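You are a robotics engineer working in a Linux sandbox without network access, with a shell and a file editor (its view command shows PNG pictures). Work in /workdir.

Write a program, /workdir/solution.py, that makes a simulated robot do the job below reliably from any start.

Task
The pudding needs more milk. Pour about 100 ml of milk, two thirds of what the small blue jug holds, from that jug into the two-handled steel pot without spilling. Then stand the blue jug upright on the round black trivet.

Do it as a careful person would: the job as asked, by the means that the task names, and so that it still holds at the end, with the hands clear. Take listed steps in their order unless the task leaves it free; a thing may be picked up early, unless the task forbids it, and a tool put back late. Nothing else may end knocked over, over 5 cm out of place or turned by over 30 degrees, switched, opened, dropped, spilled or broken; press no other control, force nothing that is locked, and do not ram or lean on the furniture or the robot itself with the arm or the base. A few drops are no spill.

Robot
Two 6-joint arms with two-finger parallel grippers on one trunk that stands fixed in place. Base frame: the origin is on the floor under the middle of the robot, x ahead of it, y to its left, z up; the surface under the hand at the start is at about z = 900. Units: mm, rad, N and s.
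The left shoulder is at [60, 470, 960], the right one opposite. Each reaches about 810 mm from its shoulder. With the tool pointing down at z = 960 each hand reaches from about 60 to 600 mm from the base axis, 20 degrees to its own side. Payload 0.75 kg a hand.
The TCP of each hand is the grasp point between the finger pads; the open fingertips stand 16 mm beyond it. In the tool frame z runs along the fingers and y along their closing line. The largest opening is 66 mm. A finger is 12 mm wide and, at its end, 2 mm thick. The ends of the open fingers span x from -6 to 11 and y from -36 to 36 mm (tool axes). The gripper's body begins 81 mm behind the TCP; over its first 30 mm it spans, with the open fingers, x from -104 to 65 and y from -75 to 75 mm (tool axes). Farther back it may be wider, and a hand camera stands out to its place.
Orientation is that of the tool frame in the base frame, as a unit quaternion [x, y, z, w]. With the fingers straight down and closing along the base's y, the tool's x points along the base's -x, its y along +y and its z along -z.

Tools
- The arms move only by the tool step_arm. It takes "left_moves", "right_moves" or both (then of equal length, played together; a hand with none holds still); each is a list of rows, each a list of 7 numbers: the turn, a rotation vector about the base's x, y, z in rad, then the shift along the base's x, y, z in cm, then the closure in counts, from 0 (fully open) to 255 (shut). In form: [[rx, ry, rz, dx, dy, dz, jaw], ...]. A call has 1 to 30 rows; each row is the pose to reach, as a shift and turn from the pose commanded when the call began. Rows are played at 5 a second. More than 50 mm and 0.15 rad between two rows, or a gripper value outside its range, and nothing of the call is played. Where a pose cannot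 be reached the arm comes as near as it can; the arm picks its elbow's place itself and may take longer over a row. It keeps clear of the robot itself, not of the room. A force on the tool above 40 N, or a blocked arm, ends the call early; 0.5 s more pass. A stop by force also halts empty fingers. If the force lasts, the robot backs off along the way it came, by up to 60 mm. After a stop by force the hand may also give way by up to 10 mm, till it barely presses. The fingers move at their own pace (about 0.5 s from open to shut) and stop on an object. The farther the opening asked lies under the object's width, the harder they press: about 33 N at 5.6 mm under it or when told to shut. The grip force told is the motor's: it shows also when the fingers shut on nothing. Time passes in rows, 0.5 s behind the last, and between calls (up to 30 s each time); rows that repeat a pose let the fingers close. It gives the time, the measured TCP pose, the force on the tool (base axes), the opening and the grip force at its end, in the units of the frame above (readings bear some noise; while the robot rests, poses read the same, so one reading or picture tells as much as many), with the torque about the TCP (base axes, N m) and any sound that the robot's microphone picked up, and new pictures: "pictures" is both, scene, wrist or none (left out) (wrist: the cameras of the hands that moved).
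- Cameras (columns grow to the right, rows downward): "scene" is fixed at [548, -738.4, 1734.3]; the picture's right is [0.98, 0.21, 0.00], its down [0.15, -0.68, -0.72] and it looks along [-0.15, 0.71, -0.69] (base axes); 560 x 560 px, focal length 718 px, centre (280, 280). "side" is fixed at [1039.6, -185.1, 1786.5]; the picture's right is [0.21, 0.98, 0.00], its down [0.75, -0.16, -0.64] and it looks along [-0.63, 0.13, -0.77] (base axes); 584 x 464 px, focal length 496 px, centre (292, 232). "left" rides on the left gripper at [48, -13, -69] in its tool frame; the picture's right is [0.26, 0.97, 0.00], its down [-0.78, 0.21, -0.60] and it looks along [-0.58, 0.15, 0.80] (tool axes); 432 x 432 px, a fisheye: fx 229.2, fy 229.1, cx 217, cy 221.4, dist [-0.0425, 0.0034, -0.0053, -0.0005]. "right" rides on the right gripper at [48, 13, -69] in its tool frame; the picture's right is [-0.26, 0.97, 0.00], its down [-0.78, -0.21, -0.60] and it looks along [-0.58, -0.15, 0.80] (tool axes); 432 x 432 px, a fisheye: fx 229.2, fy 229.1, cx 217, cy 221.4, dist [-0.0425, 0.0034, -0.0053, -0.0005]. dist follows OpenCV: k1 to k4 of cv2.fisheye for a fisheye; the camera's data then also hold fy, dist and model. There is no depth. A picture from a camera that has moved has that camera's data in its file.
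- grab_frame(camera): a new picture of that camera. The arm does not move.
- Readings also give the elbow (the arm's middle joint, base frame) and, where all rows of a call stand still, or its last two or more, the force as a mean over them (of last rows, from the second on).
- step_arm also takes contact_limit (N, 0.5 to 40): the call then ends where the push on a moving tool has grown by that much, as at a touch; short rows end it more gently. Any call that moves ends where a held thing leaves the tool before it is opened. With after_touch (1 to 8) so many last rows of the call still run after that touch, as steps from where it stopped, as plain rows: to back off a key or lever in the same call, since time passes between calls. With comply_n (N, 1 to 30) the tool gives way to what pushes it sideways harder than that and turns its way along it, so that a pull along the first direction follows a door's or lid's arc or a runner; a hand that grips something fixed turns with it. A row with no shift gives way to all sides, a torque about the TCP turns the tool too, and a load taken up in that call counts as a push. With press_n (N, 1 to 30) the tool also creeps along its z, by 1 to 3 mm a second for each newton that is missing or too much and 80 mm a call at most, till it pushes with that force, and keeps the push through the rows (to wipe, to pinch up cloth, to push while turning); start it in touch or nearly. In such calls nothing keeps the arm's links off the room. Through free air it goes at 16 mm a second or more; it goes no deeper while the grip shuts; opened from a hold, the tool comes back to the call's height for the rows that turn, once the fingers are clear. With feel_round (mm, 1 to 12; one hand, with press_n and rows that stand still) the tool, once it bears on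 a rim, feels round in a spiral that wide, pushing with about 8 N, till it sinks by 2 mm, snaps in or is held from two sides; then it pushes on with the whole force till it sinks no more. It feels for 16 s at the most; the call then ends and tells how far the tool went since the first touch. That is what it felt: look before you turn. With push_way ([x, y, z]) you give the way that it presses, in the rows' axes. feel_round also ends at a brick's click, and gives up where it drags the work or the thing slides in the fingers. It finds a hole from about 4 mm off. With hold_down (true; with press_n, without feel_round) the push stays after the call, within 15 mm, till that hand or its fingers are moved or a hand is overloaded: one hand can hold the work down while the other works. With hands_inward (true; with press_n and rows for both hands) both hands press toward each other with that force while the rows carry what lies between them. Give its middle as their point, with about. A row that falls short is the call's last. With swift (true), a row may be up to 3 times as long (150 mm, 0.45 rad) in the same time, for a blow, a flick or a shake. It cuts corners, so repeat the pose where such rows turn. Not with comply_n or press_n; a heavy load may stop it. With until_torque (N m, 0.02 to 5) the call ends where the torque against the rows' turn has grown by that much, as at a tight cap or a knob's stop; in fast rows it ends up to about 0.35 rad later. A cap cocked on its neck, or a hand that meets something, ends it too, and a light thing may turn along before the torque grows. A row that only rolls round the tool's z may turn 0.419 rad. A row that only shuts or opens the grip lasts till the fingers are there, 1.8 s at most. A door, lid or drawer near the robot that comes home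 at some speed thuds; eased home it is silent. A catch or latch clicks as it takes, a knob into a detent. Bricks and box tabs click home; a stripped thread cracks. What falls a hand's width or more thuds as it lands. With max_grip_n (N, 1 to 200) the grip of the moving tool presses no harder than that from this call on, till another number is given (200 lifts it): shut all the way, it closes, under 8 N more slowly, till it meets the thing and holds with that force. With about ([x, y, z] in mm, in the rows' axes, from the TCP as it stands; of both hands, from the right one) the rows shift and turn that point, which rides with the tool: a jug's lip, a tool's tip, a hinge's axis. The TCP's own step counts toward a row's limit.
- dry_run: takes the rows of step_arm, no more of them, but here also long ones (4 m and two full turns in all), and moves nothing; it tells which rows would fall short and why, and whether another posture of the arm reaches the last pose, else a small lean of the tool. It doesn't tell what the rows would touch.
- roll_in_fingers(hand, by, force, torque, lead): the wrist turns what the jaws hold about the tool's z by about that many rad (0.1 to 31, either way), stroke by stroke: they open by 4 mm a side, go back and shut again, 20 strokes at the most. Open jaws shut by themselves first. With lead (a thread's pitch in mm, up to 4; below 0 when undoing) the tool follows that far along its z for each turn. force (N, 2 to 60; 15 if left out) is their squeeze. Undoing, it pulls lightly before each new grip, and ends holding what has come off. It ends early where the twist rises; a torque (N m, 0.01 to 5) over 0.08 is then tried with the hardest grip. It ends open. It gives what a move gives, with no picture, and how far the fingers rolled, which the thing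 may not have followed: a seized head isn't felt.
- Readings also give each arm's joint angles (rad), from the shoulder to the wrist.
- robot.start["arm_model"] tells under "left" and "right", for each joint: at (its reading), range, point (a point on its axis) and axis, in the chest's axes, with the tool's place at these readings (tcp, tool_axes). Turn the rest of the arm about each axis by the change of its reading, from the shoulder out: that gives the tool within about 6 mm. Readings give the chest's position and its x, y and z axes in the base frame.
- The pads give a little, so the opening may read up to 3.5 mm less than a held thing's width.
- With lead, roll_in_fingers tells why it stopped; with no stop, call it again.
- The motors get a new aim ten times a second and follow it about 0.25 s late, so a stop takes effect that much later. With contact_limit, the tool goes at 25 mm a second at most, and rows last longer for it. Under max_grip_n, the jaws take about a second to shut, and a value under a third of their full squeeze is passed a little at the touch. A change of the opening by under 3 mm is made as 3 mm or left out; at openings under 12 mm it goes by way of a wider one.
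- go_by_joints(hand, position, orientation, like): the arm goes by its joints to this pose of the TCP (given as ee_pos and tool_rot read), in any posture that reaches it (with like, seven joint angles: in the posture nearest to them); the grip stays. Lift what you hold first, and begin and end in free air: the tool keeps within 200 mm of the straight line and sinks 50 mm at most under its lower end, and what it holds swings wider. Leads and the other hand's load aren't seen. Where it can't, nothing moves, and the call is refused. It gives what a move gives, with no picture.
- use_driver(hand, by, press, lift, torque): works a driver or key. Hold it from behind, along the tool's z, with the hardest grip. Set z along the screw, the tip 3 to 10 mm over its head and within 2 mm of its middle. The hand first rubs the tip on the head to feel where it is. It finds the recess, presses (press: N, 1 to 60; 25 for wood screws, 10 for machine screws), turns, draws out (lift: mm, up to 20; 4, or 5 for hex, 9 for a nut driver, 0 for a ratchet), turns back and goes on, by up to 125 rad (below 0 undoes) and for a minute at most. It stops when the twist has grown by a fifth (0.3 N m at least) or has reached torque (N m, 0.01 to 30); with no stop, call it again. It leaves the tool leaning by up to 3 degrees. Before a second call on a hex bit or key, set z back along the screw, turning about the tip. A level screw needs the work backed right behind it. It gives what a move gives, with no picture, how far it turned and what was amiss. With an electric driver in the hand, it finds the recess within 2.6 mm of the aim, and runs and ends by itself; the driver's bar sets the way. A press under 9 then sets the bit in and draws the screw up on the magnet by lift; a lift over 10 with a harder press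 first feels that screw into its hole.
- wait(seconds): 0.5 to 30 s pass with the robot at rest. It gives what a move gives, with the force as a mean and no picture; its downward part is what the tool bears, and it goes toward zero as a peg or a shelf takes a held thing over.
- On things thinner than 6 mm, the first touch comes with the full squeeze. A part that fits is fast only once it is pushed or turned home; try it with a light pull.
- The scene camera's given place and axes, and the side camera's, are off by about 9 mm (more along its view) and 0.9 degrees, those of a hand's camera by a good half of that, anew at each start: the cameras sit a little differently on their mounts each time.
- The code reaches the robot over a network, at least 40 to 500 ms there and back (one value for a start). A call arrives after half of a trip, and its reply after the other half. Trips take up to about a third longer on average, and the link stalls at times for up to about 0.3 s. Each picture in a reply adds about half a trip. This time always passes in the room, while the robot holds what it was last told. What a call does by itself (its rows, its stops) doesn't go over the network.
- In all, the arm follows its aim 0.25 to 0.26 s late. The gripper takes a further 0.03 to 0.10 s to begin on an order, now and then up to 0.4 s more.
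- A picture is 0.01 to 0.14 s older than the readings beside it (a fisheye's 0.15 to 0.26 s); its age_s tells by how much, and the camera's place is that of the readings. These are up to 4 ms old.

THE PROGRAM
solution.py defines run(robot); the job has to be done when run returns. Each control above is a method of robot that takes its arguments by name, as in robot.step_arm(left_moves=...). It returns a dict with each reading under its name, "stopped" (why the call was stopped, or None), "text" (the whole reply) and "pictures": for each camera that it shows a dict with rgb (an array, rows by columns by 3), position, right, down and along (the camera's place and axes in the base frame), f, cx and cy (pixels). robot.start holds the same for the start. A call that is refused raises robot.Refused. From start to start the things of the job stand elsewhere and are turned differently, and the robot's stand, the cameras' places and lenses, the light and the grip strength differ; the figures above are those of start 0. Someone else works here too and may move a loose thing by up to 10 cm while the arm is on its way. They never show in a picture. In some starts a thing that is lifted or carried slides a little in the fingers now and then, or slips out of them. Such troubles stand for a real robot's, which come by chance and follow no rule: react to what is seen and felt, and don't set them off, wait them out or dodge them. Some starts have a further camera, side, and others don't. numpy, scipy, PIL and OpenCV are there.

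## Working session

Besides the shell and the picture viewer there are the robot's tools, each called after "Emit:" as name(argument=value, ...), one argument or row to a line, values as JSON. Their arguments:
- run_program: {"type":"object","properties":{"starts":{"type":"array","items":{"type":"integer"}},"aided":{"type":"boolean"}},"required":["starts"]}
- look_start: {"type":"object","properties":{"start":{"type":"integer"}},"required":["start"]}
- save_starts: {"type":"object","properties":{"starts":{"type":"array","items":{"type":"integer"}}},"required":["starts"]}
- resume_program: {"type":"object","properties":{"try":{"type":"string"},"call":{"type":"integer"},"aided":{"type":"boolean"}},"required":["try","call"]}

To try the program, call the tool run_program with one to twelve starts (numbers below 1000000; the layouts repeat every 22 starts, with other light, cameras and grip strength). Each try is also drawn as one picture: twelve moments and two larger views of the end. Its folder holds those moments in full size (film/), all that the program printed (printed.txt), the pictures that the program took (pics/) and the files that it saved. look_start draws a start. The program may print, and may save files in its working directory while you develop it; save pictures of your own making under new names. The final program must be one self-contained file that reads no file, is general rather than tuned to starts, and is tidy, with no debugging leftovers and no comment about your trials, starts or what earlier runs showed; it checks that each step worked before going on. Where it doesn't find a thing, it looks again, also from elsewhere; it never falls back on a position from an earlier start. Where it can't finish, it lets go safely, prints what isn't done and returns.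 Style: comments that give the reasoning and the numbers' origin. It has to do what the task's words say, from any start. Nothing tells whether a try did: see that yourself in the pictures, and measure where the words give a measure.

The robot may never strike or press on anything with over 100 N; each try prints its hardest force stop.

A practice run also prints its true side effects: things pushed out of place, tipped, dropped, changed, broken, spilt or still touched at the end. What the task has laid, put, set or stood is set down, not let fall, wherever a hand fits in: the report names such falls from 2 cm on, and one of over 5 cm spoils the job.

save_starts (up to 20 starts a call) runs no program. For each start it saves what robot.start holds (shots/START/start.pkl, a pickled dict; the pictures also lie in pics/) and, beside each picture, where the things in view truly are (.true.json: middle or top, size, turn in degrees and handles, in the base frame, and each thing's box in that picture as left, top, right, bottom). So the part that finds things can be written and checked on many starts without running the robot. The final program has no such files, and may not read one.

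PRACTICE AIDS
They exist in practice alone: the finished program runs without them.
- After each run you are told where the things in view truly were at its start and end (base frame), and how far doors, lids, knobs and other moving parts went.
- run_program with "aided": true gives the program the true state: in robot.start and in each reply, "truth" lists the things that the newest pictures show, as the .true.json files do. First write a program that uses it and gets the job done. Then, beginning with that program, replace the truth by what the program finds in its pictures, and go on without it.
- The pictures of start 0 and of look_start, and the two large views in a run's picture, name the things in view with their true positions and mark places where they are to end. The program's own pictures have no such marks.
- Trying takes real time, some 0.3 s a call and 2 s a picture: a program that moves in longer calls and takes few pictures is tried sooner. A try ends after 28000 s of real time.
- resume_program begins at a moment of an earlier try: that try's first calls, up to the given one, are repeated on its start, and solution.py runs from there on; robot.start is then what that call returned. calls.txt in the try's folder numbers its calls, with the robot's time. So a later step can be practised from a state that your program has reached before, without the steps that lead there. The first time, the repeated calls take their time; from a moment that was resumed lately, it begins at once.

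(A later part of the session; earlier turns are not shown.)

```bash
cd /workdir/runs; f(){ grep -E "plan|check_hold|watch|gauge|milk_level|touch_down|  !" $1/log.txt | sed -E 's/ None//; s/askew \[[^]]*\] \[[^]]*\]//; s/ +/ /g' | cut -c1-190; }; f 015_start0
```

```text
3 5s milk_level 56.330 
3 5s gauge 148.990 
7 15s plan (Leg(16 left [ 13.7 -23.6 84.5] [-42.4 153.7 0.6] to [ 354. -8. 1000. -1.57 0. ]), False) 
24 44s check_hold True grasp [ 13.7 -22.7 82.6] [-40.5 155.6 -3.5] open 4.7 mid [368. 113. 951.] yaw 127 tilt 2.6 | true [362.0, 113.0, 951.0] yaw 128.0 tilt 2 F18
28 48s check_hold True grasp [ 13.7 -22.9 82.6] [-40.7 155.6 -3.2] open 4.7 mid [373. 112. 967.] yaw 123 tilt 0.1 | true [367.0, 111.0, 967.0] yaw 125.0 tilt 1 F22
29 48s plan (Leg(14 left [ 13.7 -22.9 82.6] [-40.7 155.6 -3.2] to [ 354. -8. 1000. -1.57 0. ]), False) 
31 52s check_hold True grasp [ 14.3 -22.1 83.1] [-44.5 156.8 -3.5] open 4.3 mid [363. 61. 972.] yaw 105 tilt 2.7 | true [359.0, 60.0, 973.0] yaw 105.0 tilt 3 F25
33 56s check_hold True grasp [ 14.3 -22.1 83.1] [-44.6 156.8 -3.3] open 4.3 mid [354. 11. 966.] yaw 90 tilt 0.3 | true [350.0, 9.0, 967.0] yaw 90.0 tilt 1 F29
42 67s touch_down [332.61 -23.67 983.72] [-10.4, 18.5, -10.9]
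48 74s plan (Leg(13 right [ 0. -27.3 84.5] [172.4 -1.3 -30.4] to [ 577.32 -75.05 1100.85 -2.06 1.26]), True) 
69 110s check_hold True grasp [ -0.4 -26.5 84.1] [171.4 -0.8 -29.3] open 5.1 mid [353. 4. 951.] yaw 89 tilt 1.6 | true [350.0, 7.0, 951.0] yaw 91.0 tilt 1 F23
72 114s check_hold True grasp [ -0.3 -26.7 84.2] [171.6 -1. -29.5] open 5.1 mid [355. 6. 968.] yaw 89 tilt 0.2 | true [352.0, 9.0, 967.0] yaw 91.0 tilt 1 F27
73 114s plan (Leg(20 right [ -0.3 -26.7 84.2] [171.6 -1. -29.5] to [ 571.32 -79.06 1099.93 -2.06 1.26]), True) 
75 118s check_hold True grasp [ -0.1 -27. 84. ] [171.8 0.2 -29.1] open 5.1 mid [372. -53. 965.] yaw 80 tilt 3.3 | true [369.0, -50.0, 964.0] yaw 83.0 tilt 3 F23
77 122s check_hold True grasp [ -1.2 -27. 85.7] [173.2 -5.4 -26.9] open 5.0 mid [ 388. -122. 1008.] yaw 75 tilt 10.0 | true [385.0, -120.0, 1007.0] yaw 78.0 tilt 10 F19
80 128s check_hold True grasp [ -1.2 -26.8 85.9] [172.9 -6.2 -27. ] open 5.0 mid [ 410. -193. 1088.] yaw 62 tilt 12.1 | true [408.0, -191.0, 1089.0] yaw 65.0 tilt 12 F13
86 148s watch 0.691 deg 39.6 lip [-51. -38. 92.] mid [ 560. -51. 1090.] yaw 64 tilt 39.6 | true [559.0, -46.0, 1090.0] yaw 64.0 tilt 40 F24
88 153s watch 0.863 deg 49.5 lip [-11. -8. 81.] mid [ 602. -23. 1091.] yaw 61 tilt 49.5 | true [598.0, -19.0, 1090.0] yaw 61.0 tilt 50 F15
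90 157s watch 0.980 deg 56.2 lip [-10. -8. 60.] mid [ 602. -24. 1080.] yaw 62 tilt 56.2 | true [597.0, -19.0, 1077.0] yaw 62.0 tilt 57 F27
92 161s watch 1.140 deg 65.3 lip [-11. -8. 62.] mid [ 598. -28. 1092.] yaw 62 tilt 65.3 | true [593.0, -22.0, 1089.0] yaw 62.0 tilt 66 F24
94 164s watch 1.218 deg 69.8 lip [-13. -10. 66.] mid [ 596. -31. 1101.] yaw 61 tilt 69.8 | true [590.0, -26.0, 1098.0] yaw 63.0 tilt 70 F24
96 166s watch 1.273 deg 72.9 lip [-15. -9. 69.] mid [ 594. -33. 1109.] yaw 60 tilt 72.9 | true [588.0, -27.0, 1104.0] yaw 64.0 tilt 73 F8
98 173s watch 1.269 deg 72.7 lip [-15. -10. 69.] mid [ 594. -33. 1108.] yaw 60 tilt 72.7 | true [588.0, -28.0, 1103.0] yaw 64.0 tilt 73 F3
106 200s check_hold True grasp [ -3.4 -26.7 86.3] [174. -13.1 -26.5] open 4.2 mid [ 405. -193. 1093.] yaw 66 tilt 13.4 | true [403.0, -192.0, 1093.0] yaw 69.0 tilt 13 F25
107 200s plan (Leg(5 right [ -3.4 -26.7 86.3] [174. -13.1 -26.5] to [ 354. -8. 1000. -1.57 0. ]), False) 
110 206s check_hold True grasp [ -4.1 -26.2 86.8] [174.2 -15.6 -25.5] open 4.1 mid [ 388. -128. 1016.] yaw 75 tilt 10.1 | true [386.0, -127.0, 1016.0] yaw 78.0 tilt 10 F5
112 210s check_hold True grasp [ -4. -26.2 86.7] [174.2 -15.2 -25.7] open 4.1 mid [369. -61. 968.] yaw 81 tilt 4.0 | true [366.0, -58.0, 968.0] yaw 84.0 tilt 4 F20
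114 214s check_hold True grasp [ -4.5 -26.2 86.9] [174.2 -16.9 -25.8] open 4.1 mid [351. 11. 966.] yaw 91 tilt 0.1 | true [348.0, 14.0, 966.0] yaw 93.0 tilt 1 F27
122 225s touch_down [331.18 -2.34 987.72] [3.2, 4.5, 0.7]
131 242s milk_level 13.237 
131 242s gauge 10.417 
131 242s plan (Leg(6 left [ 13.7 -23.6 84.5] [-42.4 153.7 0.6] to [ 580.62 277.47 1018. -1.05 0. ]), True) 
153 280s check_hold True grasp [ 12.7 -23.3 82.8] [-37.6 156.2 -4.3] open 4.7 mid [357. 17. 951.] yaw 95 tilt 2.8 | true [353.0, 17.0, 951.0] yaw 96.0 tilt 2 F23
155 282s check_hold True grasp [ 12.7 -23.3 82.9] [-37.5 156.2 -4.2] open 4.7 mid [359. 17. 967.] yaw 91 tilt 0.2 | true [355.0, 15.0, 967.0] yaw 92.0 tilt 1 F28
156 282s plan (Leg(2 left [ 12.7 -23.3 82.9] [-37.5 156.2 -4.2] to [ 573.19 284.79 1018. -1.05 0. ]), True) 
158 287s check_hold False grasp [ 14.4 -24. 94. ] [-43.4 164.9 9. ] open 3.7 mid [399. 57. 950.] yaw 93 tilt 13.4 | true [395.0, 54.0, 952.0] yaw 94.0 tilt 14 F18
167 299s touch_down [380.27 30.57 996.84] [-1.0, 1.4, -3.1]
173 306s plan (Leg(7 left [ 13.7 -23.6 84.5] [-42.4 153.7 0.6] to [ 584.58 283.35 1018. -1.05 0. ]), True) 
191 330s check_hold True grasp [ 14.1 -22.3 84.1] [-42.1 153.6 -1.1] open 4.7 mid [401. 62. 950.] yaw 91 tilt 0.9 | true [397.0, 62.0, 950.0] yaw 92.0 tilt 0 F22
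194 334s check_hold True grasp [ 14.2 -22.5 84.2] [-41.8 153.8 -0.3] open 4.7 mid [404. 61. 966.] yaw 90 tilt 0.9 | true [400.0, 60.0, 968.0] yaw 91.0 tilt 1 F25
195 334s plan (Leg(6 left [ 14.2 -22.5 84.2] [-41.8 153.8 -0.3] to [ 573.21 282.85 1018. -1.31 0. ]), True) 
197 339s check_hold False grasp [ 15.5 -23. 94.3] [-48.3 161.4 10.1] open 3.6 mid [447. 111. 949.] yaw 90 tilt 11.6 | true [444.0, 109.0, 951.0] yaw 91.0 tilt 12 F24
205 350s touch_down [424.88 83.86 995.63] [-3.5, 4.1, -4.1]
211 356s plan (Leg(9 left [ 13.7 -23.6 84.5] [-42.4 153.7 0.6] to [ 582.58 283.36 1018. -1.05 0. ]), True) 
230 381s check_hold True grasp [ 13.4 -23. 82.8] [-39.9 155.7 -3.4] open 4.7 mid [448. 118. 951.] yaw 90 tilt 2.7 | true [445.0, 118.0, 951.0] yaw 92.0 tilt 2 F24
233 385s check_hold True grasp [ 13.4 -23. 83. ] [-40. 155.6 -3.4] open 4.7 mid [447. 117. 967.] yaw 87 tilt 0.5 | true [444.0, 115.0, 967.0] yaw 88.0 tilt 1 F25
234 385s plan (Leg(5 left [ 13.4 -23. 83. ] [-40. 155.6 -3.4] to [ 571.2 284.81 1018. -1.05 0. ]), True) 
236 390s check_hold True grasp [ 13.5 -22.9 82.8] [-40. 155.5 -3.6] open 4.7 mid [483. 175. 969.] yaw 97 tilt 0.6 | true [480.0, 174.0, 969.0] yaw 99.0 tilt 1 F11
238 394s check_hold True grasp [ 13.5 -23. 83. ] [-40.1 155.3 -3.4] open 4.7 mid [524. 238. 987.] yaw 109 tilt 0.3 | true [522.0, 237.0, 988.0] yaw 110.0 tilt 1 F17
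240 397s check_hold True grasp [ 14.2 -22.3 83.4] [-43.7 156.6 -3.5] open 4.4 mid [562. 300. 989.] yaw 118 tilt 2.7 | true [561.0, 300.0, 989.0] yaw 119.0 tilt 3 F26
249 409s touch_down [556.65 257.42 999.48] [9.7, -2.9, 2.0]
```

```bash
cd /workdir/runs; f(){ grep -E "plan|check_hold|watch|gauge|milk_level|touch_down|  !" $1/log.txt | sed -E 's/ None//; s/askew \[[^]]*\] \[[^]]*\]//; s/ +/ /g' | cut -c1-190; }; f 015_start7 | grep -v "check_hold" ; f 015_start7 | tail -12; grep -B8 -m1 "pot is not" 015_start7/log.txt | cut -c1-200
```

```text
3 5s milk_level 56.137 
3 5s gauge 148.412 
7 14s plan (Leg(-10 left [ 7.1 26.4 84.5] [-165.6 20. 40.3] to [ 360. -44. 1000. 2.88 0. ]), False) 
31 47s plan (Leg(-6 left [ 6.2 25.7 84.4] [-165.9 21. 39.3] to [ 354. 4. 1000. 3.4 0. ]), False) 
46 71s touch_down [354.39 -27.07 984.55] [-2.0, 1.9, -1.1]
52 77s plan (Leg(18 right [ 13.7 -23.6 84.5] [162.6 42.2 -26.7] to [ 360. -86. 1000. -3.4 0. ]), False) 
79 117s plan (Leg(19 right [ 13.1 -24.2 82.9] [164.1 37.1 -27.8] to [ 360. -86. 1000. -3.14 0. ]), False) 
90 132s touch_down [348.75 -63.16 981.06] [0.3, 1.3, -9.3]
96 138s plan (Leg(19 right [ 0. -27.3 84.5] [172.4 -1.3 -30.4] to [ 589.36 -120.67 1101.01 -2.13 1.26]), True) 
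114 159s plan (Leg(19 right [ -0.5 -27.3 81.9] [171.4 -0.3 -27.7] to [ 589.37 -124.63 1098.73 -2.13 1.26]), True) 
127 190s watch 0.694 deg 39.7 lip [-54. -33. 95.] mid [ 584. -97. 1093.] yaw 55 tilt 39.7 | true [586.0, -103.0, 1099.0] yaw 55.0 tilt 40 F24
129 195s watch 0.866 deg 49.6 lip [-14. -7. 80.] mid [ 619. -68. 1091.] yaw 59 tilt 49.6 | true [623.0, -78.0, 1097.0] yaw 58.0 tilt 50 F25
131 198s watch 0.996 deg 57.1 lip [-10. -6. 63.] mid [ 625. -72. 1084.] yaw 56 tilt 57.1 | true [630.0, -83.0, 1089.0] yaw 56.0 tilt 57 F27
133 202s watch 1.123 deg 64.3 lip [-15. -8. 61.] mid [ 619. -76. 1090.] yaw 55 tilt 64.3 | true [624.0, -87.0, 1095.0] yaw 58.0 tilt 65 F19
135 204s ! watch the pot is not where it was
144 230s plan (Leg(20 right [ -0.7 -26.8 81.8] [171. -1.7 -27.7] to [ 591.36 -120.65 1099.09 -2.13 1.26]), True) 
152 252s watch 0.701 deg 40.2 lip [-53. -34. 93.] mid [ 588. -95. 1092.] yaw 55 tilt 40.2 | true [589.0, -100.0, 1100.0] yaw 56.0 tilt 40 F24
154 256s watch 0.863 deg 49.4 lip [-13. -8. 82.] mid [ 622. -66. 1092.] yaw 60 tilt 49.4 | true [624.0, -74.0, 1098.0] yaw 58.0 tilt 50 F24
156 260s watch 1.001 deg 57.3 lip [-10. -6. 62.] mid [ 627. -68. 1083.] yaw 56 tilt 57.3 | true [630.0, -78.0, 1087.0] yaw 56.0 tilt 57 F27
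158 263s watch 1.131 deg 64.8 lip [-13. -5. 62.] mid [ 621. -69. 1092.] yaw 57 tilt 64.8 | true [626.0, -81.0, 1097.0] yaw 59.0 tilt 65 F23
160 266s watch 1.212 deg 69.4 lip [-14. -10. 61.] mid [ 621. -77. 1096.] yaw 54 tilt 69.4 | true [625.0, -88.0, 1100.0] yaw 59.0 tilt 69 F24
162 268s watch 1.280 deg 73.3 lip [-15. -8. 70.] mid [ 617. -76. 1110.] yaw 59 tilt 73.3 | true [622.0, -87.0, 1113.0] yaw 65.0 tilt 73 F20
164 275s watch 1.283 deg 73.5 lip [-15. -7. 70.] mid [ 617. -76. 1110.] yaw 59 tilt 73.5 | true [623.0, -87.0, 1114.0] yaw 66.0 tilt 73 F12
173 301s plan (Leg(-59 right [ -0.5 -27.3 82.1] [171.7 -1.4 -27.6] to [ 354. 4. 1000. -3.4 0. ]), False) 
190 327s touch_down [361.34 34.65 989.02] [-13.4, -30.8, -11.9]
199 341s milk_level 26.859 
199 341s gauge 49.950 
199 341s plan (Leg(-54 left [13.7 23.6 84.5] [-158.7 40.7 37.6] to [ 641.65 202.7 1018. -3.14 0. ]), True) 
226 380s plan (Leg(-49 left [ 4.6 27. 81.6] [-167.6 14.1 39. ] to [ 641.57 206.51 1018. -3.4 0. ]), True) 
239 401s plan (Leg(-45 left [ 2. 27. 81.6] [-168.8 7.9 39. ] to [ 638.77 202.58 1018. -3.67 0. ]), True) 
248 409s plan (Leg(-47 left [ 0.2 26.9 81.6] [-169.5 2.3 39.3] to [ 638.77 202.58 1018. -3.67 0. ]), True) 
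255 415s plan (Leg(-48 left [ 0. 26.8 81.6] [-169.5 2.2 39. ] to [ 638.77 202.58 1018. -3.67 0. ]), True) 
230 389s check_hold True grasp [12.7 24.3 81.2] [-159.9 39.9 35.7] open 5.2 mid [515. 113. 973.] yaw -2 tilt 0.5 | true [514.0, 110.0, 973.0] yaw -3.0 tilt 2 F26
233 394s check_hold True grasp [10.4 25.1 81.5] [-162.2 32.9 36.6] open 5.2 mid [585. 152. 985.] yaw -23 tilt 0.2 | true [586.0, 152.0, 986.0] yaw -18.0 tilt 3 F27
235 398s check_hold True grasp [ 7.4 26. 81.6] [-164.9 24.4 37.4] open 5.2 mid [657. 200. 984.] yaw -21 tilt 0.2 | true [658.0, 202.0, 984.0] yaw -11.0 tilt 3 F40
238 401s check_hold True grasp [ 2. 27. 81.6] [-168.8 7.9 39. ] open 5.2 mid [650. 196. 971.] yaw -28 tilt 1.0 | true [652.0, 201.0, 971.0] yaw -6.0 tilt 2 F37
239 401s plan (Leg(-45 left [ 2. 27. 81.6] [-168.8 7.9 39. ] to [ 638.77 202.58 1018. -3.67 0. ]), True) 
241 403s check_hold True grasp [ 0.3 26.7 81.8] [-169.2 3.1 38.8] open 5.2 mid [655. 194. 978.] yaw -33 tilt 0.6 | true [658.0, 199.0, 978.0] yaw -8.0 tilt 2 F21
247 409s check_hold True grasp [ 0.2 26.9 81.6] [-169.5 2.3 39.3] open 5.2 mid [656. 193. 981.] yaw -31 tilt 0.2 | true [658.0, 199.0, 981.0] yaw -5.0 tilt 3 F27
248 409s plan (Leg(-47 left [ 0.2 26.9 81.6] [-169.5 2.3 39.3] to [ 638.77 202.58 1018. -3.67 0. ]), True) 
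250 411s check_hold True grasp [ 0.1 27. 81.6] [-169.6 2. 39.4] open 5.2 mid [656. 193. 981.] yaw -30 tilt 0.3 | true [659.0, 199.0, 982.0] yaw -4.0 tilt 3 F28
254 415s check_hold True grasp [ 0. 26.8 81.6] [-169.5 2.2 39. ] open 5.2 mid [652. 195. 974.] yaw -30 tilt 1.0 | true [655.0, 201.0, 974.0] yaw -4.0 tilt 2 F39
255 415s plan (Leg(-48 left [ 0. 26.8 81.6] [-169.5 2.2 39. ] to [ 638.77 202.58 1018. -3.67 0. ]), True) 
257 417s check_hold True grasp [ 0. 26.9 81.7] [-169.6 1.9 39.2] open 5.2 mid [656. 193. 980.] yaw -30 tilt 0.5 | true [659.0, 199.0, 981.0] yaw -4.0 tilt 3 F17
133 202s fit_jug ([ 650.6  -49.8 1046.4] [  66.4   37.4 -107.9], 0.871) 
133 202s plumb [ 0.48 -0.5  -0.85] 
133 202s find_pot [ 572. -108. 1001.] 
133 202s watch 1.123 deg 64.3 lip [-15.  -8.  61.] askew [5.35 1.09 1.67] [-0.66  1.16  1.41] mid [ 619.  -76. 1090.] yaw 55 tilt 64.3 | true [624.0, -87.0, 1095.0] yaw 58.0 tilt 65 F19
135 204s refind_jug ([ 651.1  -50.  1069.3] [  73.6   40.  -103.5], 0.718) 
135 204s fit_jug ([ 651.1  -50.  1069.3] [  73.6   40.1 -103.5], 0.894) 
135 204s plumb [ 0.43 -0.6  -0.88] 
135 204s find_pot [ 572. -106. 1001.] 
135 204s   ! watch the pot is not where it was
```

```bash
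cd /workdir; ls; ls dev; wc -l dev/*.py; cat dev/mk.sh; cat dev/wrap.py; cat dev/p1_base.py
```

```text
dev
pics
runs
shots
solution.py
start0
__pycache__
calls.py
dbg.py
dbg2.py
fing.pkl
fitfing.py
fitsag.py
fitshape.py
fric.py
geo.py
kin.py
lib.py
m_scene0.png
m_scene12.png
mk.sh
mont.py
mv.py
out.png
p1_base.py
p2_things.py
p3_plan.py
p4_job.py
reach.py
rim_old.py
shape.pkl
shots.py
show.py
sol.py
summ.py
t1.py
t10.py
t11.py
t12.py
t13.py
t14.py
t2.py
t3.py
t4.py
t5.py
t6.py
t7.py
t8.py
t9.py
vol.py
wrap.py
     9 dev/calls.py
    45 dev/dbg.py
    43 dev/dbg2.py
    75 dev/fitfing.py
    17 dev/fitsag.py
   116 dev/fitshape.py
    11 dev/fric.py
    34 dev/geo.py
    26 dev/kin.py
   485 dev/lib.py
    18 dev/mont.py
    40 dev/mv.py
   469 dev/p1_base.py
   259 dev/p2_things.py
   174 dev/p3_plan.py
   425 dev/p4_job.py
    44 dev/reach.py
    30 dev/rim_old.py
    26 dev/shots.py
    13 dev/show.py
  1327 dev/sol.py
    10 dev/summ.py
    18 dev/t1.py
    32 dev/t10.py
    32 dev/t11.py
    18 dev/t12.py
    21 dev/t13.py
    12 dev/t14.py
    20 dev/t2.py
    13 dev/t3.py
    13 dev/t4.py
    21 dev/t5.py
    15 dev/t6.py
     9 dev/t7.py
    23 dev/t8.py
     8 dev/t9.py
    15 dev/vol.py
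    64 dev/wrap.py
  4030 total
#!/bin/bash
# mk.sh dev|final
cd /workdir/dev; cat p1_base.py p2_things.py p3_plan.py p4_job.py > sol.py
if [ "$1" = final ]; then cp sol.py ../solution.py; else cat wrap.py $2 > ../solution.py; fi
python -c "import sol" 
# dev wrapper: logs every call and the Job's steps
import sys, os, time, pickle, traceback; sys.path.insert(0,'/workdir/dev')
import sol
from dbg2 import *
class Spy:
    def __init__(s,robot):
        s._r=robot; s.start=robot.start; s.Refused=robot.Refused; s.log=[('start',{},robot.start)]; s.f=open('log.txt','a'); s.truth={}; s.t=0; s.fmax=0; s.note(robot.start)
    def note(s,r):
        for t in r.get('truth',[]) or []:
            if 'centre' in t: s.truth[t['name']]=t
        s.t=r.get('time_s',s.t)
        for h in ('left','right'):
            if h+'_contact_force' in r: s.fmax=max(s.fmax,norm(r[h+'_contact_force']))
    def __getattr__(s,n):
        def call(*a,**k):
            r=getattr(s._r,n)(*a,**k); s.log.append((n,k,r)); s.note(r); return r
        return call
    def say(s,*a): print(len(s.log)-1,f'{s.t:.0f}s',*a,file=s.f,flush=True)
    def save(s): pickle.dump(s.log,open('log.pkl','wb'))
def brief(x):
    if isinstance(x,sol.Leg): return f"Leg({x.merit:.0f} {x.hold and x.hold.side} {x.hold and show(x.hold.grasp)} to {None if x.keys is None else x.keys[-1]})"
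    if isinstance(x,tuple): return '('+', '.join(brief(y) for y in x)+')'
    if isinstance(x,np.ndarray) and x.shape==(4,4): return show(x)
    if isinstance(x,np.ndarray) and x.shape==(3,3): return str(deg(Rotation.from_matrix(x).as_rotvec()))
    if isinstance(x,np.ndarray) and x.size>8: return f'array{x.shape}'
    if isinstance(x,(float,np.floating)): return f'{x:.3f}'
    return str(x)
def run(robot):
    R=Spy(robot); jobs=[]; depth=[0]
    def tap(owner,name,extra=None,top=False):
        f=getattr(owner,name)
        def g(*a,**k):
            depth[0]+=not isinstance(owner,type) and owner is sol
            try: r=f(*a,**k)
            except sol.Hitch as h: R.say('  !',name,h); raise
            finally: depth[0]-=not isinstance(owner,type) and owner is sol
            if depth[0]==0: R.say(name,brief(r),extra(*a) if extra else '')
            if name in ('look',): R.log[-1][2]['view']=(r.pose,a[0].mount,a[0].opening)
            return r
        setattr(owner,name,g)
    def tj(j=None):
        t=R.truth.get('milk jug'); return '' if t is None else f"| true {t['centre']} yaw {t.get('yaw')} tilt {t.get('tilt')}"
    def mine(j): 
        if j.jug is None: return 'no jug'
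        f,R.fmax=R.fmax,0
        return f"mid {apply(j.jug,[-18.4,0,50]).round()} yaw {deg(heading(-j.jug[:3,0])):.0f} tilt {deg(tilt(j.jug)):.1f} {tj()} F{f:.0f}"
    for n in ('fit_jug','refind_jug','find_jug','plumb','find_pot','find_trivet','find_mount','milk_level','find_bare','find_ears'): tap(sol,n)
    tap(sol.Planner,'plan')
    tap(sol.Job,'sight',lambda j,*a: mine(j)); tap(sol.Job,'gauge')
    tap(sol.Job,'survey',lambda j: f"pot {j.pot} trivet {j.trivet} | {[R.truth.get(n,{}).get('centre') for n in ('steel pot','trivet')]}")
    tap(sol.Job,'check_hold',lambda j: f"grasp {show(j.hold.grasp)} open {j.hand.opening} askew {deg(Rotation.from_matrix(j.hand.askew).as_rotvec())} {j.hand.offset} {mine(j)}")
    tap(sol.Job,'watch',lambda j,*w: f"deg {deg(state_of(j.jug)[4]):.1f} lip {(apply(j.jug,LIP)-j.pot).round()} askew {deg(Rotation.from_matrix(j.hand.askew).as_rotvec())} {j.hand.offset} {mine(j)}")
    tap(sol.Arm,'touch_down',lambda h,m: f"{h.pose[:3,3]} {h.reply[h.side+'_contact_force']}")
    tap(sol.Hand,'face',lambda h,*a: f"{h.side} {show(h.pose)} ease {ease(h.pose,h.side):.0f}")
    look=sol.Hand.look
    def look2(h,*a,**k):
        v=look(h,*a,**k); R.log[-1][2]['view']=(v.pose,h.mount,h.opening); R.log[-1][2]['by']=sys._getframe(1).f_code.co_name; return v
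    sol.Hand.look=look2
    hook=globals().get('HOOK')
    if hook: hook(R)
    t0=time.process_time()
    try: sol.run(R)
    except Exception: R.say(traceback.format_exc()); raise
    finally: R.say('cpu',round(time.process_time()-t0)); R.save()
"""Pours 100 ml of milk from the blue jug into the steel pot and stands the jug on the trivet.

The jaws (66 mm) hardly span the jug, and it swivels when held by neck or handle, so a hand pinches its
wall, one finger inside and well above the milk. The amount follows from the jug's tilt. The arms misread
that by several degrees, so the idle hand's camera measures it against the kitchen's straight edges.
Where no one grip reaches both the jug and its goal, the jug is stood on the counter in between and
gripped anew.

Lengths are in mm, angles in rad, poses are 4 x 4 matrices. The jug's frame has its origin in the middle
of the foot, z up and x toward the spout.
"""
import copy
import itertools
from collections import namedtuple

import cv2
import numpy as np
from scipy.interpolate import CubicSpline
from scipy.ndimage import map_coordinates
from scipy.spatial.transform import Rotation

inv, norm, rad = np.linalg.inv, np.linalg.norm, np.radians
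UP = np.array([0., 0., 1.])
FLAT = np.array([1., 1., 0.])
COUNTER = 900.
AREA = (180, 800), (-350, 480)  # x and y of the part of the counter that the arms can work on


class Hitch(Exception):
    """A step did not work as planned; looking again and planning anew may mend it."""


class Stuck(Exception):
    """The job cannot be finished."""


# ------------------------------------------------------------------------------------------------ poses
def spin(a, i, j):
    a = np.asarray(a, float)
    R = np.zeros(a.shape + (3, 3)) + np.eye(3)
    R[..., i, i] = R[..., j, j] = np.cos(a)
    R[..., j, i], R[..., i, j] = np.sin(a), -np.sin(a)
    return R


def rx(a):
    return spin(a, 1, 2)


def ry(a):
    return spin(a, 2, 0)


def rz(a):
    return spin(a, 0, 1)


def turn(v):
    return cv2.Rodrigues(np.asarray(v, float))[0]


def frame(R=np.eye(3), p=(0, 0, 0)):
    M = np.zeros(np.broadcast_shapes(R.shape[:-2], np.shape(p)[:-1]) + (4, 4))
    M[..., :3, :3], M[..., :3, 3], M[..., 3, 3] = R, p, 1
    return M


def shifted(M, d):
    return frame(M[..., :3, :3], M[..., :3, 3] + d)


def backed(M, d):
    """The tool's pose drawn back along the fingers."""
    return M @ frame(p=[0, 0, -d])


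def apply(M, X):
    """Points given in the frame M, in the frame that M is given in; of many frames, all the points of each."""
    return np.asarray(X, float) @ np.swapaxes(M[..., :3, :3], -1, -2) + (M[:3, 3] if M.ndim == 2 else M[..., None, :3, 3])


def pivoted(M, R, point):
    return frame(R, point - R @ point) @ M


def rotvec(A, B):
    return Rotation.from_matrix(B[:3, :3] @ A[:3, :3].T).as_rotvec()


def gap(A, B):
    return norm(A[:3, 3] - B[:3, 3])


def blend(A, B, t):
    return frame(turn(t * rotvec(A, B)) @ A[:3, :3], (1 - t) * A[:3, 3] + t * B[:3, 3])


def tilt(J):
    return np.arccos(np.clip(J[2, 2], -1, 1))


def heading(v):
    return np.arctan2(v[..., 1], v[..., 0])


def level(a):
    return np.stack([np.cos(a), np.sin(a), 0 * a], -1)


def wrap(a):
    return (a + np.pi) % (2 * np.pi) - np.pi


def unit(v):
    return v / norm(v, axis=-1, keepdims=True)


def box(x, y, z):
    return np.array(list(itertools.product(x, y, z)), float)


# ------------------------------------------------------------------------------------------------- arms
# Links and joint ranges as robot.start["arm_model"] gives them. The upper arm has a 60 mm crank.
UPPER, CRANK, FORE, HAND = np.hypot(300, 60), np.arctan2(60, 300), 300., 200.
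SHOULDER = {'left': np.array([60., 470., 960.]), 'right': np.array([60., -470., 960.])}
SENSE = {'left': -1, 'right': 1}
LOW = np.array([-2.96, -1.81, 0.04, -2.96, -1.83, -2.96])
HIGH = np.array([2.96, 1.22, 3.10, 2.96, 2.19, 2.96])
STICK = np.array([3, 15, 6, 4.5, 5.5, 4]) * 1e-3  # measured: how far friction leaves each joint behind its aim
# The wrist can get 606 mm from the shoulder, but from here on the elbow's friction reads as 30 N and more,
# close to the 40 N that stop the arm.
REACH = 565.
OPEN, AJAR, SHUT = 0, 150, 255  # jaw counts; ajar is 27 mm, 12 mm to either side of the jug's wall
# Corners of the hand in the tool frame, as the pictures show it: finger rail, camera, motor block and wrist.
HAND_HULL = np.r_[box((-30, 35), (-75, 0, 75), (-100, -70)), box((40, 65), (-25, 25), (-88, -62)),
                  box((-104, -40), (-25, 25), (-140, -95)), box((-35, 35), (-35, 35), (-230, -130))]
OPEN_HULL = np.r_[HAND_HULL, box((-6, 11), (-36, 36), (16,))]
ALOFT = 1050.  # an empty hand travels 3 cm above the tallest thing near it, the jug on the trivet


def forward(q, side):
    s = SENSE[side]
    Z = rz(s * q[0])
    F = Z @ ry(q[1] + q[2])
    R = F @ rz(s * q[3]) @ ry(q[4]) @ rz(s * q[5])
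    return frame(R, SHOULDER[side] + UPPER * (Z @ ry(q[1] + CRANK))[:, 2] + FORE * F[:, 2] + HAND * R[:, 2])


def wrist(M, side):
    return M[..., :3, 3] - HAND * M[..., :3, 2] - SHOULDER[side]


def inverse(M, side):
    """Joint angles for one or many tool poses, with the elbow up and the wrist bent as at the start."""
    s, w = SENSE[side], wrist(M, side)
    d, line = np.minimum(norm(w, axis=-1), UPPER + FORE - 1), np.arccos(unit(w)[..., 2])
    upper = line - np.arccos(np.clip((UPPER ** 2 + d * d - FORE ** 2) / (2 * UPPER * d), -1, 1))
    fore = line + np.arccos(np.clip((FORE ** 2 + d * d - UPPER ** 2) / (2 * FORE * d), -1, 1))
    Q = ry(-fore) @ rz(-heading(w)) @ M[..., :3, :3]
    return np.stack([s * heading(w), upper - CRANK, fore - upper + CRANK, s * heading(Q[..., 2]),
                     np.arccos(np.clip(Q[..., 2, 2], -1, 1)), s * np.arctan2(Q[..., 2, 1], -Q[..., 2, 0])], -1)


def ease(M, side):
    """The room that the arm has to spare at these tool poses, in mm; 0.1 rad of a joint count as 15 mm.

    A wrist that is straight within 0.33 rad spins its two roll joints wildly, and a wrist folded with the
    camera block toward the forearm would bring the two together.
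    """
    q = inverse(M, side)
    fold = 2.1 + 0.4 * np.minimum(np.cos(q[..., 5]), 0) - q[..., 4]
    joints = np.minimum(np.minimum(q - LOW, HIGH - q).min(-1) - 0.12, np.minimum(q[..., 4] - 0.33, fold))
    return np.minimum(REACH - norm(wrist(M, side), axis=-1), np.where(joints < 0, 500, 150) * joints)


class Arm:
    """Moves one arm so that its readings, not just its orders, arrive where they should."""

    def __init__(self, robot, side):
        self.robot, self.side, self.reply, self.jaw = robot, side, robot.start, OPEN
        self.order = self.pose  # the pose that the robot was last told; rows count from it
        self.aim = self.joints
        self.way = np.zeros(6)  # the sense in which each joint moved last

    @property
    def joints(self):
        return np.delete(self.reply[self.side + '_joint angles'], 2)  # the third of the seven readings is fixed

    @property
    def pose(self):
        return forward(self.joints, self.side)

    @property
    def opening(self):
        return self.reply[self.side + '_gripper_width']

    def toward(self, place):
        """The heading from a place to this arm's shoulder."""
        return heading(SHOULDER[self.side] - place)

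    def send(self, orders):
        rows = [[*rotvec(self.order, M), *(M[:3, 3] - self.order[:3, 3]) / 10, self.jaw] for M in orders]
        try:
            self.reply = self.robot.step_arm(**{self.side + '_moves': np.array(rows).tolist()}, pictures='none')
        except self.robot.Refused as refusal:
            raise Hitch(f'a move was refused: {refusal}') from refusal
        if self.reply['stopped'] or 'out of reach' in self.reply['text']:
            self.order, self.way = self.pose, np.zeros(6)
            raise Hitch(self.reply['stopped'] or f'the {self.side} arm fell short of its way')
        self.order = orders[-1]

    def sag(self):
        """By how much the joints hang behind their orders, friction aside."""
        if abs(inverse(self.order, self.side) - self.joints).max() > 0.15:
            self.order = self.pose
        return inverse(self.order, self.side) - self.joints - STICK * self.way

    def lead(self, path, sag):
        """The orders that take the joints through path: ahead of it by the sag and by the friction."""
        q, orders = self.aim, []
        for goal in path:
            moving = abs(goal - q) > 1e-3
            self.way, q = np.where(moving, np.sign(goal - q), self.way), np.where(moving, goal, q)
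            orders.append(forward(goal + sag + STICK * self.way, self.side))
        self.aim = path[-1]
        return orders

    def follow(self, path, rows=14):
        """Runs through joint angles, one set a row. The sag changes on the way, so it is read anew in between."""
        for part in np.array_split(path, -(-len(path) // rows)):
            self.aim = self.joints
            orders = self.lead(part, self.sag())
            self.send(orders + orders[-1:])

    def trace(self, poses, step=12., twist=0.06):
        """Goes straight from pose to pose, by at most step and twist a row."""
        poses = [self.pose, *poses]
        along = np.cumsum([0] + [max(gap(A, B) / step, norm(rotvec(A, B)) / twist, 1e-3)
                                 for A, B in zip(poses, poses[1:])])
        at = np.interp(np.linspace(0, along[-1], int(along[-1]) + 2)[1:], along, np.arange(len(poses)))
        index = np.minimum(at.astype(int), len(poses) - 2)
        path = inverse(np.array([blend(poses[i], poses[i + 1], t - i) for i, t in zip(index, at)]), self.side)
        if abs(np.diff([self.joints, *path], axis=0)).max() > 1.:
            raise Hitch(f'the {self.side} wrist would have to flip')
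        self.follow(path)

    def swing(self, M):
        """Takes the empty hand to a pose joint by joint, which needs no care for the wrist, arching if it would dip."""
        q0, q1, t = self.joints, inverse(M, self.side), np.linspace(0, 1, 21)[:, None]
        for arch in np.arange(0, 0.7, 0.05):
            path = q0 + t * (q1 - q0) - arch * np.sin(np.pi * t) * np.eye(6)[1]
            poses = np.array([forward(q, self.side) for q in path])
            lowest = apply(poses, OPEN_HULL)[..., 2].min(1)
            if lowest.min() > min(lowest[0], lowest[-1], ALOFT) - 3:
                break
        rows = 20 * max(max(gap(A, B) / 24, norm(rotvec(A, B)) / 0.085) for A, B in zip(poses, poses[1:]))
        self.follow(CubicSpline(t[:, 0], path)(np.linspace(0, 1, int(rows) + 2)[1:]), rows=25)

    def settle(self, within):
        for _ in range(3):
            if gap(self.pose, forward(self.aim, self.side)) > within:
                self.follow(self.aim[None])

    def grip(self, jaw):
        self.jaw = jaw
        self.send([self.order] * 6)  # the fingers need 0.5 s and may begin 0.5 s late

    def touch_down(self, most):
        """Lowers the hand in 4 mm steps till it stops following, then takes the push off again.

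        Friction drowns a light touch in the force reading. But the arm gives about 1 mm for each newton,
        so three steps of which it makes less than one mean that the load stands, under some 10 N.
        """
        start, sag, self.aim = self.pose, self.sag(), self.joints
        heights = [start[2, 3]]
        for depth in np.arange(4, most, 4):
            self.send(self.lead([inverse(shifted(start, -depth * UP), self.side)], sag) * 2)
            heights.append(self.pose[2, 3])
            if len(heights) > 4 and heights[-4] - heights[-1] < 4:
                self.send([forward(self.joints + sag, self.side)] * 2)
                return
        raise Hitch('found nothing to stand the jug on')


# ---------------------------------------------------------------------------------------------- cameras
class View:
    """A picture with its camera. free is 1 where the picture shows the room rather than the robot."""

    def __init__(self, picture, pose=None):
        self.rgb = np.asarray(picture['rgb'])
        u, _, vt = np.linalg.svd(np.array([picture['right'], picture['down'], picture['along']], float).T)
        self.pose = frame(u @ vt, picture['position']) if pose is None else pose
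        self.f = np.array([picture['f'], picture.get('fy', picture['f'])], float)
        self.c = np.array([picture['cx'], picture['cy']], float)
        self.k = np.r_[picture['dist'][::-1], 1.] if picture.get('model') == 'fisheye' else None
        self.soft = cv2.GaussianBlur(self.rgb.astype(np.float32), (0, 0), 0.7)
        self.grey = np.log(self.soft.mean(2) + 10)  # as a logarithm, contrasts do not depend on the light
        self.blue = self.soft[..., 2] - self.soft[..., 0]
        self.free = np.ones(self.blue.shape, np.uint8)

    def at(self, pose):
        other = copy.copy(self)
        other.pose = pose
        return other

    def within(self, M):
        """The same view, given in the frame M."""
        return self.at(inv(M) @ self.pose)

    def without(self, mask):
        other = copy.copy(self)
        other.free = self.free & (mask == 0)
        return other

    @property
    def eye(self):
        return self.pose[:3, 3]

    def scale(self, X):
        """Pixels per mm at a place."""
        return self.f[0] / norm(X - self.eye)

    def project(self, X):
        Q = (np.asarray(X, float) - self.eye) @ self.pose[:3, :3]
        if self.k is None:
            return Q[..., :2] / np.maximum(Q[..., 2:], 1.) * self.f + self.c
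        r = np.hypot(Q[..., :1], Q[..., 1:2]) + 1e-9
        t = np.arctan2(r, Q[..., 2:])
        return t * np.polyval(self.k, np.minimum(t, 1.3) ** 2) * Q[..., :2] / r * self.f + self.c

    def ray(self, uv):
        m = (np.asarray(uv, float) - self.c) / self.f
        t = r = norm(m, axis=-1, keepdims=True) + 1e-9
        for _ in range(8):
            t = np.arctan(r) if self.k is None else r / np.polyval(self.k, np.minimum(t, 1.3) ** 2)
        return np.concatenate([np.sin(t) * m / r, np.cos(t)], -1) @ self.pose[:3, :3].T

    def on_plane(self, uv, z):
        d = self.ray(uv)
        return self.eye + d * (z - self.eye[2]) / np.minimum(d[..., 2:], -1e-6)

    def shows(self, uv):
        return map_coordinates(self.free, [uv[..., 1], uv[..., 0]], order=0) > 0


def sample(image, uv):
    return map_coordinates(image, [uv[..., 1], uv[..., 0]], order=1, mode='nearest')


def summit(values):
    """Where each row has its greatest value, to a fraction of an index, and that value."""
    i, k = np.arange(len(values)), np.argmax(values[:, 1:-1], 1) + 1
    a, b, c = values[i, k - 1], values[i, k], values[i, k + 1]
    return k + np.clip(0.5 * (a - c) / np.minimum(a - 2 * b + c, -1e-6), -1, 1), b


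def steepest(image, uv, normal, reach):
    """Where along each normal the image falls fastest: the offset in pixels, and the fall over 2 pixels."""
    s = np.arange(-reach - 1.5, reach + 1.51, 0.5)
    profile = sample(image, uv[:, None] + s[None, :, None] * normal[:, None])
    k, fall = summit(profile[:, :-4] - profile[:, 4:])
    return s[2] + 0.5 * k, fall


def improve(x, offsets, misses, weights, spread):
    """One Gauss-Newton step that moves offsets(x) by misses; spread says how far x may stray from 0."""
    here = offsets(x)
    D = np.stack([(offsets(x + 1e-4 * e) - here) / 1e-4 for e in np.eye(len(x))], 1)
    prior = 1 / np.array(spread, float) ** 2
    return x + np.linalg.solve(D.T @ (weights[:, None] * D) + np.diag(prior), D.T @ (weights * misses) - prior * x)


def straight_edges(view):
    """For each straight edge in the picture, the normal of its plane through the camera, and its length in pixels."""
    root = cv2.resize(np.sqrt(view.rgb.astype(np.float32).mean(2)), None, fx=2, fy=2, interpolation=cv2.INTER_CUBIC)
    ends = cv2.createLineSegmentDetector(cv2.LSD_REFINE_STD, 0.6, 0.8, 1.).detect(np.uint8(root.clip(0) * 255 / root.max()))[0]
    ends = np.zeros((0, 2, 2)) if ends is None else ends.reshape(-1, 2, 2) / 2 - 0.25
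    inner, length = view.without(cv2.dilate(1 - view.free, np.ones((7, 7)))), norm(ends[:, 0] - ends[:, 1], axis=1)
    keep = (length > 8) & inner.shows(ends).all(1) & inner.shows(ends.mean(1))
    rays = view.ray(ends[keep])
    return np.c_[unit(np.cross(rays[:, 0], rays[:, 1])), length[keep]]


def plumb(lines):
    """The turn that sets a view right: counter, tiles, hob and cartons are upright and square with the robot.

    The plane of an edge that runs along an axis holds that axis. Other edges lose weight as the tolerance
    shrinks from the arms' 5 degrees to what the edge's length allows.
    """
    R, length = np.eye(3), lines[:, 3:]
    for wide in (0.08, 0.06, 0.04, 0.03, 0.02, 0.01, 0.005, 0, 0, 0):
        miss, spread = lines[:, :3] @ R.T, np.sqrt(wide ** 2 + 0.006 ** 2 + length ** -3)
        weight = (length if wide > 0.015 else 1) / (spread + miss ** 2 / 4 / spread) ** 2
        weight = (weight * (abs(miss) < abs(miss).min(1, keepdims=True) + 0.01)).reshape(-1, 1)
        D = np.cross(miss[:, None], np.eye(3)).reshape(-1, 3)
        R = turn(-np.linalg.solve(D.T @ (weight * D) + 100 * np.eye(3), D.T @ (weight * miss.reshape(-1, 1)))) @ R
    return R


def nominal_mount(side):
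    """A hand's camera in the tool frame, as the task gives it."""
    s = -SENSE[side]
    u, _, vt = np.linalg.svd(np.array([[0.2562 * s, 0.9666, 0], [-0.7755, 0.2058 * s, -0.597],
                                       [-0.5772, 0.1527 * s, 0.8022]]).T)
    return frame(u @ vt, [47.8, -12.6 * s, -69.8])


# A finger in the tool frame, y counted outward from its pad, as measured in the hands' pictures:
# three straight edges of its outline, and its girth as z, least x, greatest x and thickness.
FINGER_EDGES = np.array([[[7.76, 3.68, 12.43], [16.17, 21.76, -29.45]],
                         [[-26.0, 6.47, -47.95], [-5.09, 0.7, 9.54]],
                         [[-3.27, 0.1, 14.06], [3.44, 0, 16.37]]])
FINGER_GIRTH = np.array([[-62, -30, 24, 36], [-44, -26, 24, 36], [-30, -21, 19, 24], [17, -7, 9, 5]], float)


def finger_outline(view):
    """Points on the outline of the open fingers and their outward normals in the picture."""
    X, N = [], []
    for s in (1, -1):
        for (a, b), n in zip(FINGER_EDGES, (14, 22, 5)):
            P = (np.linspace(a, b, n) + [0, 33, 0]) * [1, s, 1]
            t = unit(np.gradient(view.project(P), axis=0))
            X.append(P)
            N.append(s * np.stack([t[:, 1], -t[:, 0]], 1))
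    return np.concatenate(X), np.concatenate(N)


def find_mount(pictures, side):
    """The camera's true place on the hand, from the dark, open fingers, and the share of their outline found.

    Only the background differs between the pictures, so the brightest of them at each pixel shows the
    fingers best.
    """
    bright = np.max([cv2.GaussianBlur(np.asarray(p['rgb'], np.float32).mean(2), (0, 0), 0.6) for p in pictures], 0)
    root = cv2.GaussianBlur(np.sqrt(bright + 4), (0, 0), 0.6)
    home = nominal_mount(side)
    view = View(pictures[0], home)

    def mounted(x):
        return view.at(frame(turn(x[:3]) @ home[:3, :3], home[:3, 3] + x[3:]))

    X, N = finger_outline(view)
    shifts = box(*[np.arange(-18, 18.1, 1.5)] * 3)  # over three times the mount's stated error
    uv = view.project(X - shifts[:, None])
    outside, inside = sample(root, uv + 4 * N), sample(root, uv - 4 * N)
    score = (np.clip(outside - inside, -1, 3) - np.clip(inside - 9, 0, 2)).mean(1) - 0.001 * (shifts ** 2).sum(1)
    x = np.r_[0, 0, 0, shifts[score.argmax()]]
    for reach in (6, 5, 4, 3, 2, 2, 2):
        X, N = finger_outline(mounted(x))
        miss, rise = steepest(-bright, mounted(x).project(X), N, reach)
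        x = improve(x, lambda x: (mounted(x).project(X) * N).sum(1), miss,
                    4 * (rise > 15) / (1 + (4 * miss / reach) ** 2) ** 2, [0.006] * 3 + [5] * 3)
    return mounted(x).pose, ((abs(miss) < 0.7) & (rise > 15)).reshape(2, -1).mean(1).min()


def finger_mask(view, opening):
    """The pixels that the fingers cover, for a view given in their tool frame."""
    mask = np.zeros(view.blue.shape, np.uint8)
    z = np.linspace(-62, 17, 20)
    x0, x1, y = (np.interp(z, FINGER_GIRTH[:, 0], FINGER_GIRTH[:, k]) for k in (1, 2, 3))
    t = np.linspace(0, 1, 4)[:, None]
    P = np.concatenate([np.stack(np.broadcast_arrays(x, t * (y + 1) - 1 + opening / 2, z), -1) for x in (x0, x1)])
    for s in (1, -1):
        uv = view.project(P * [1, s, 1]).astype(np.int32)
        for k in range(len(z) - 1):
            cv2.fillConvexPoly(mask, cv2.convexHull(uv[:, k:k + 2].reshape(-1, 2)), 1)
    return mask
```

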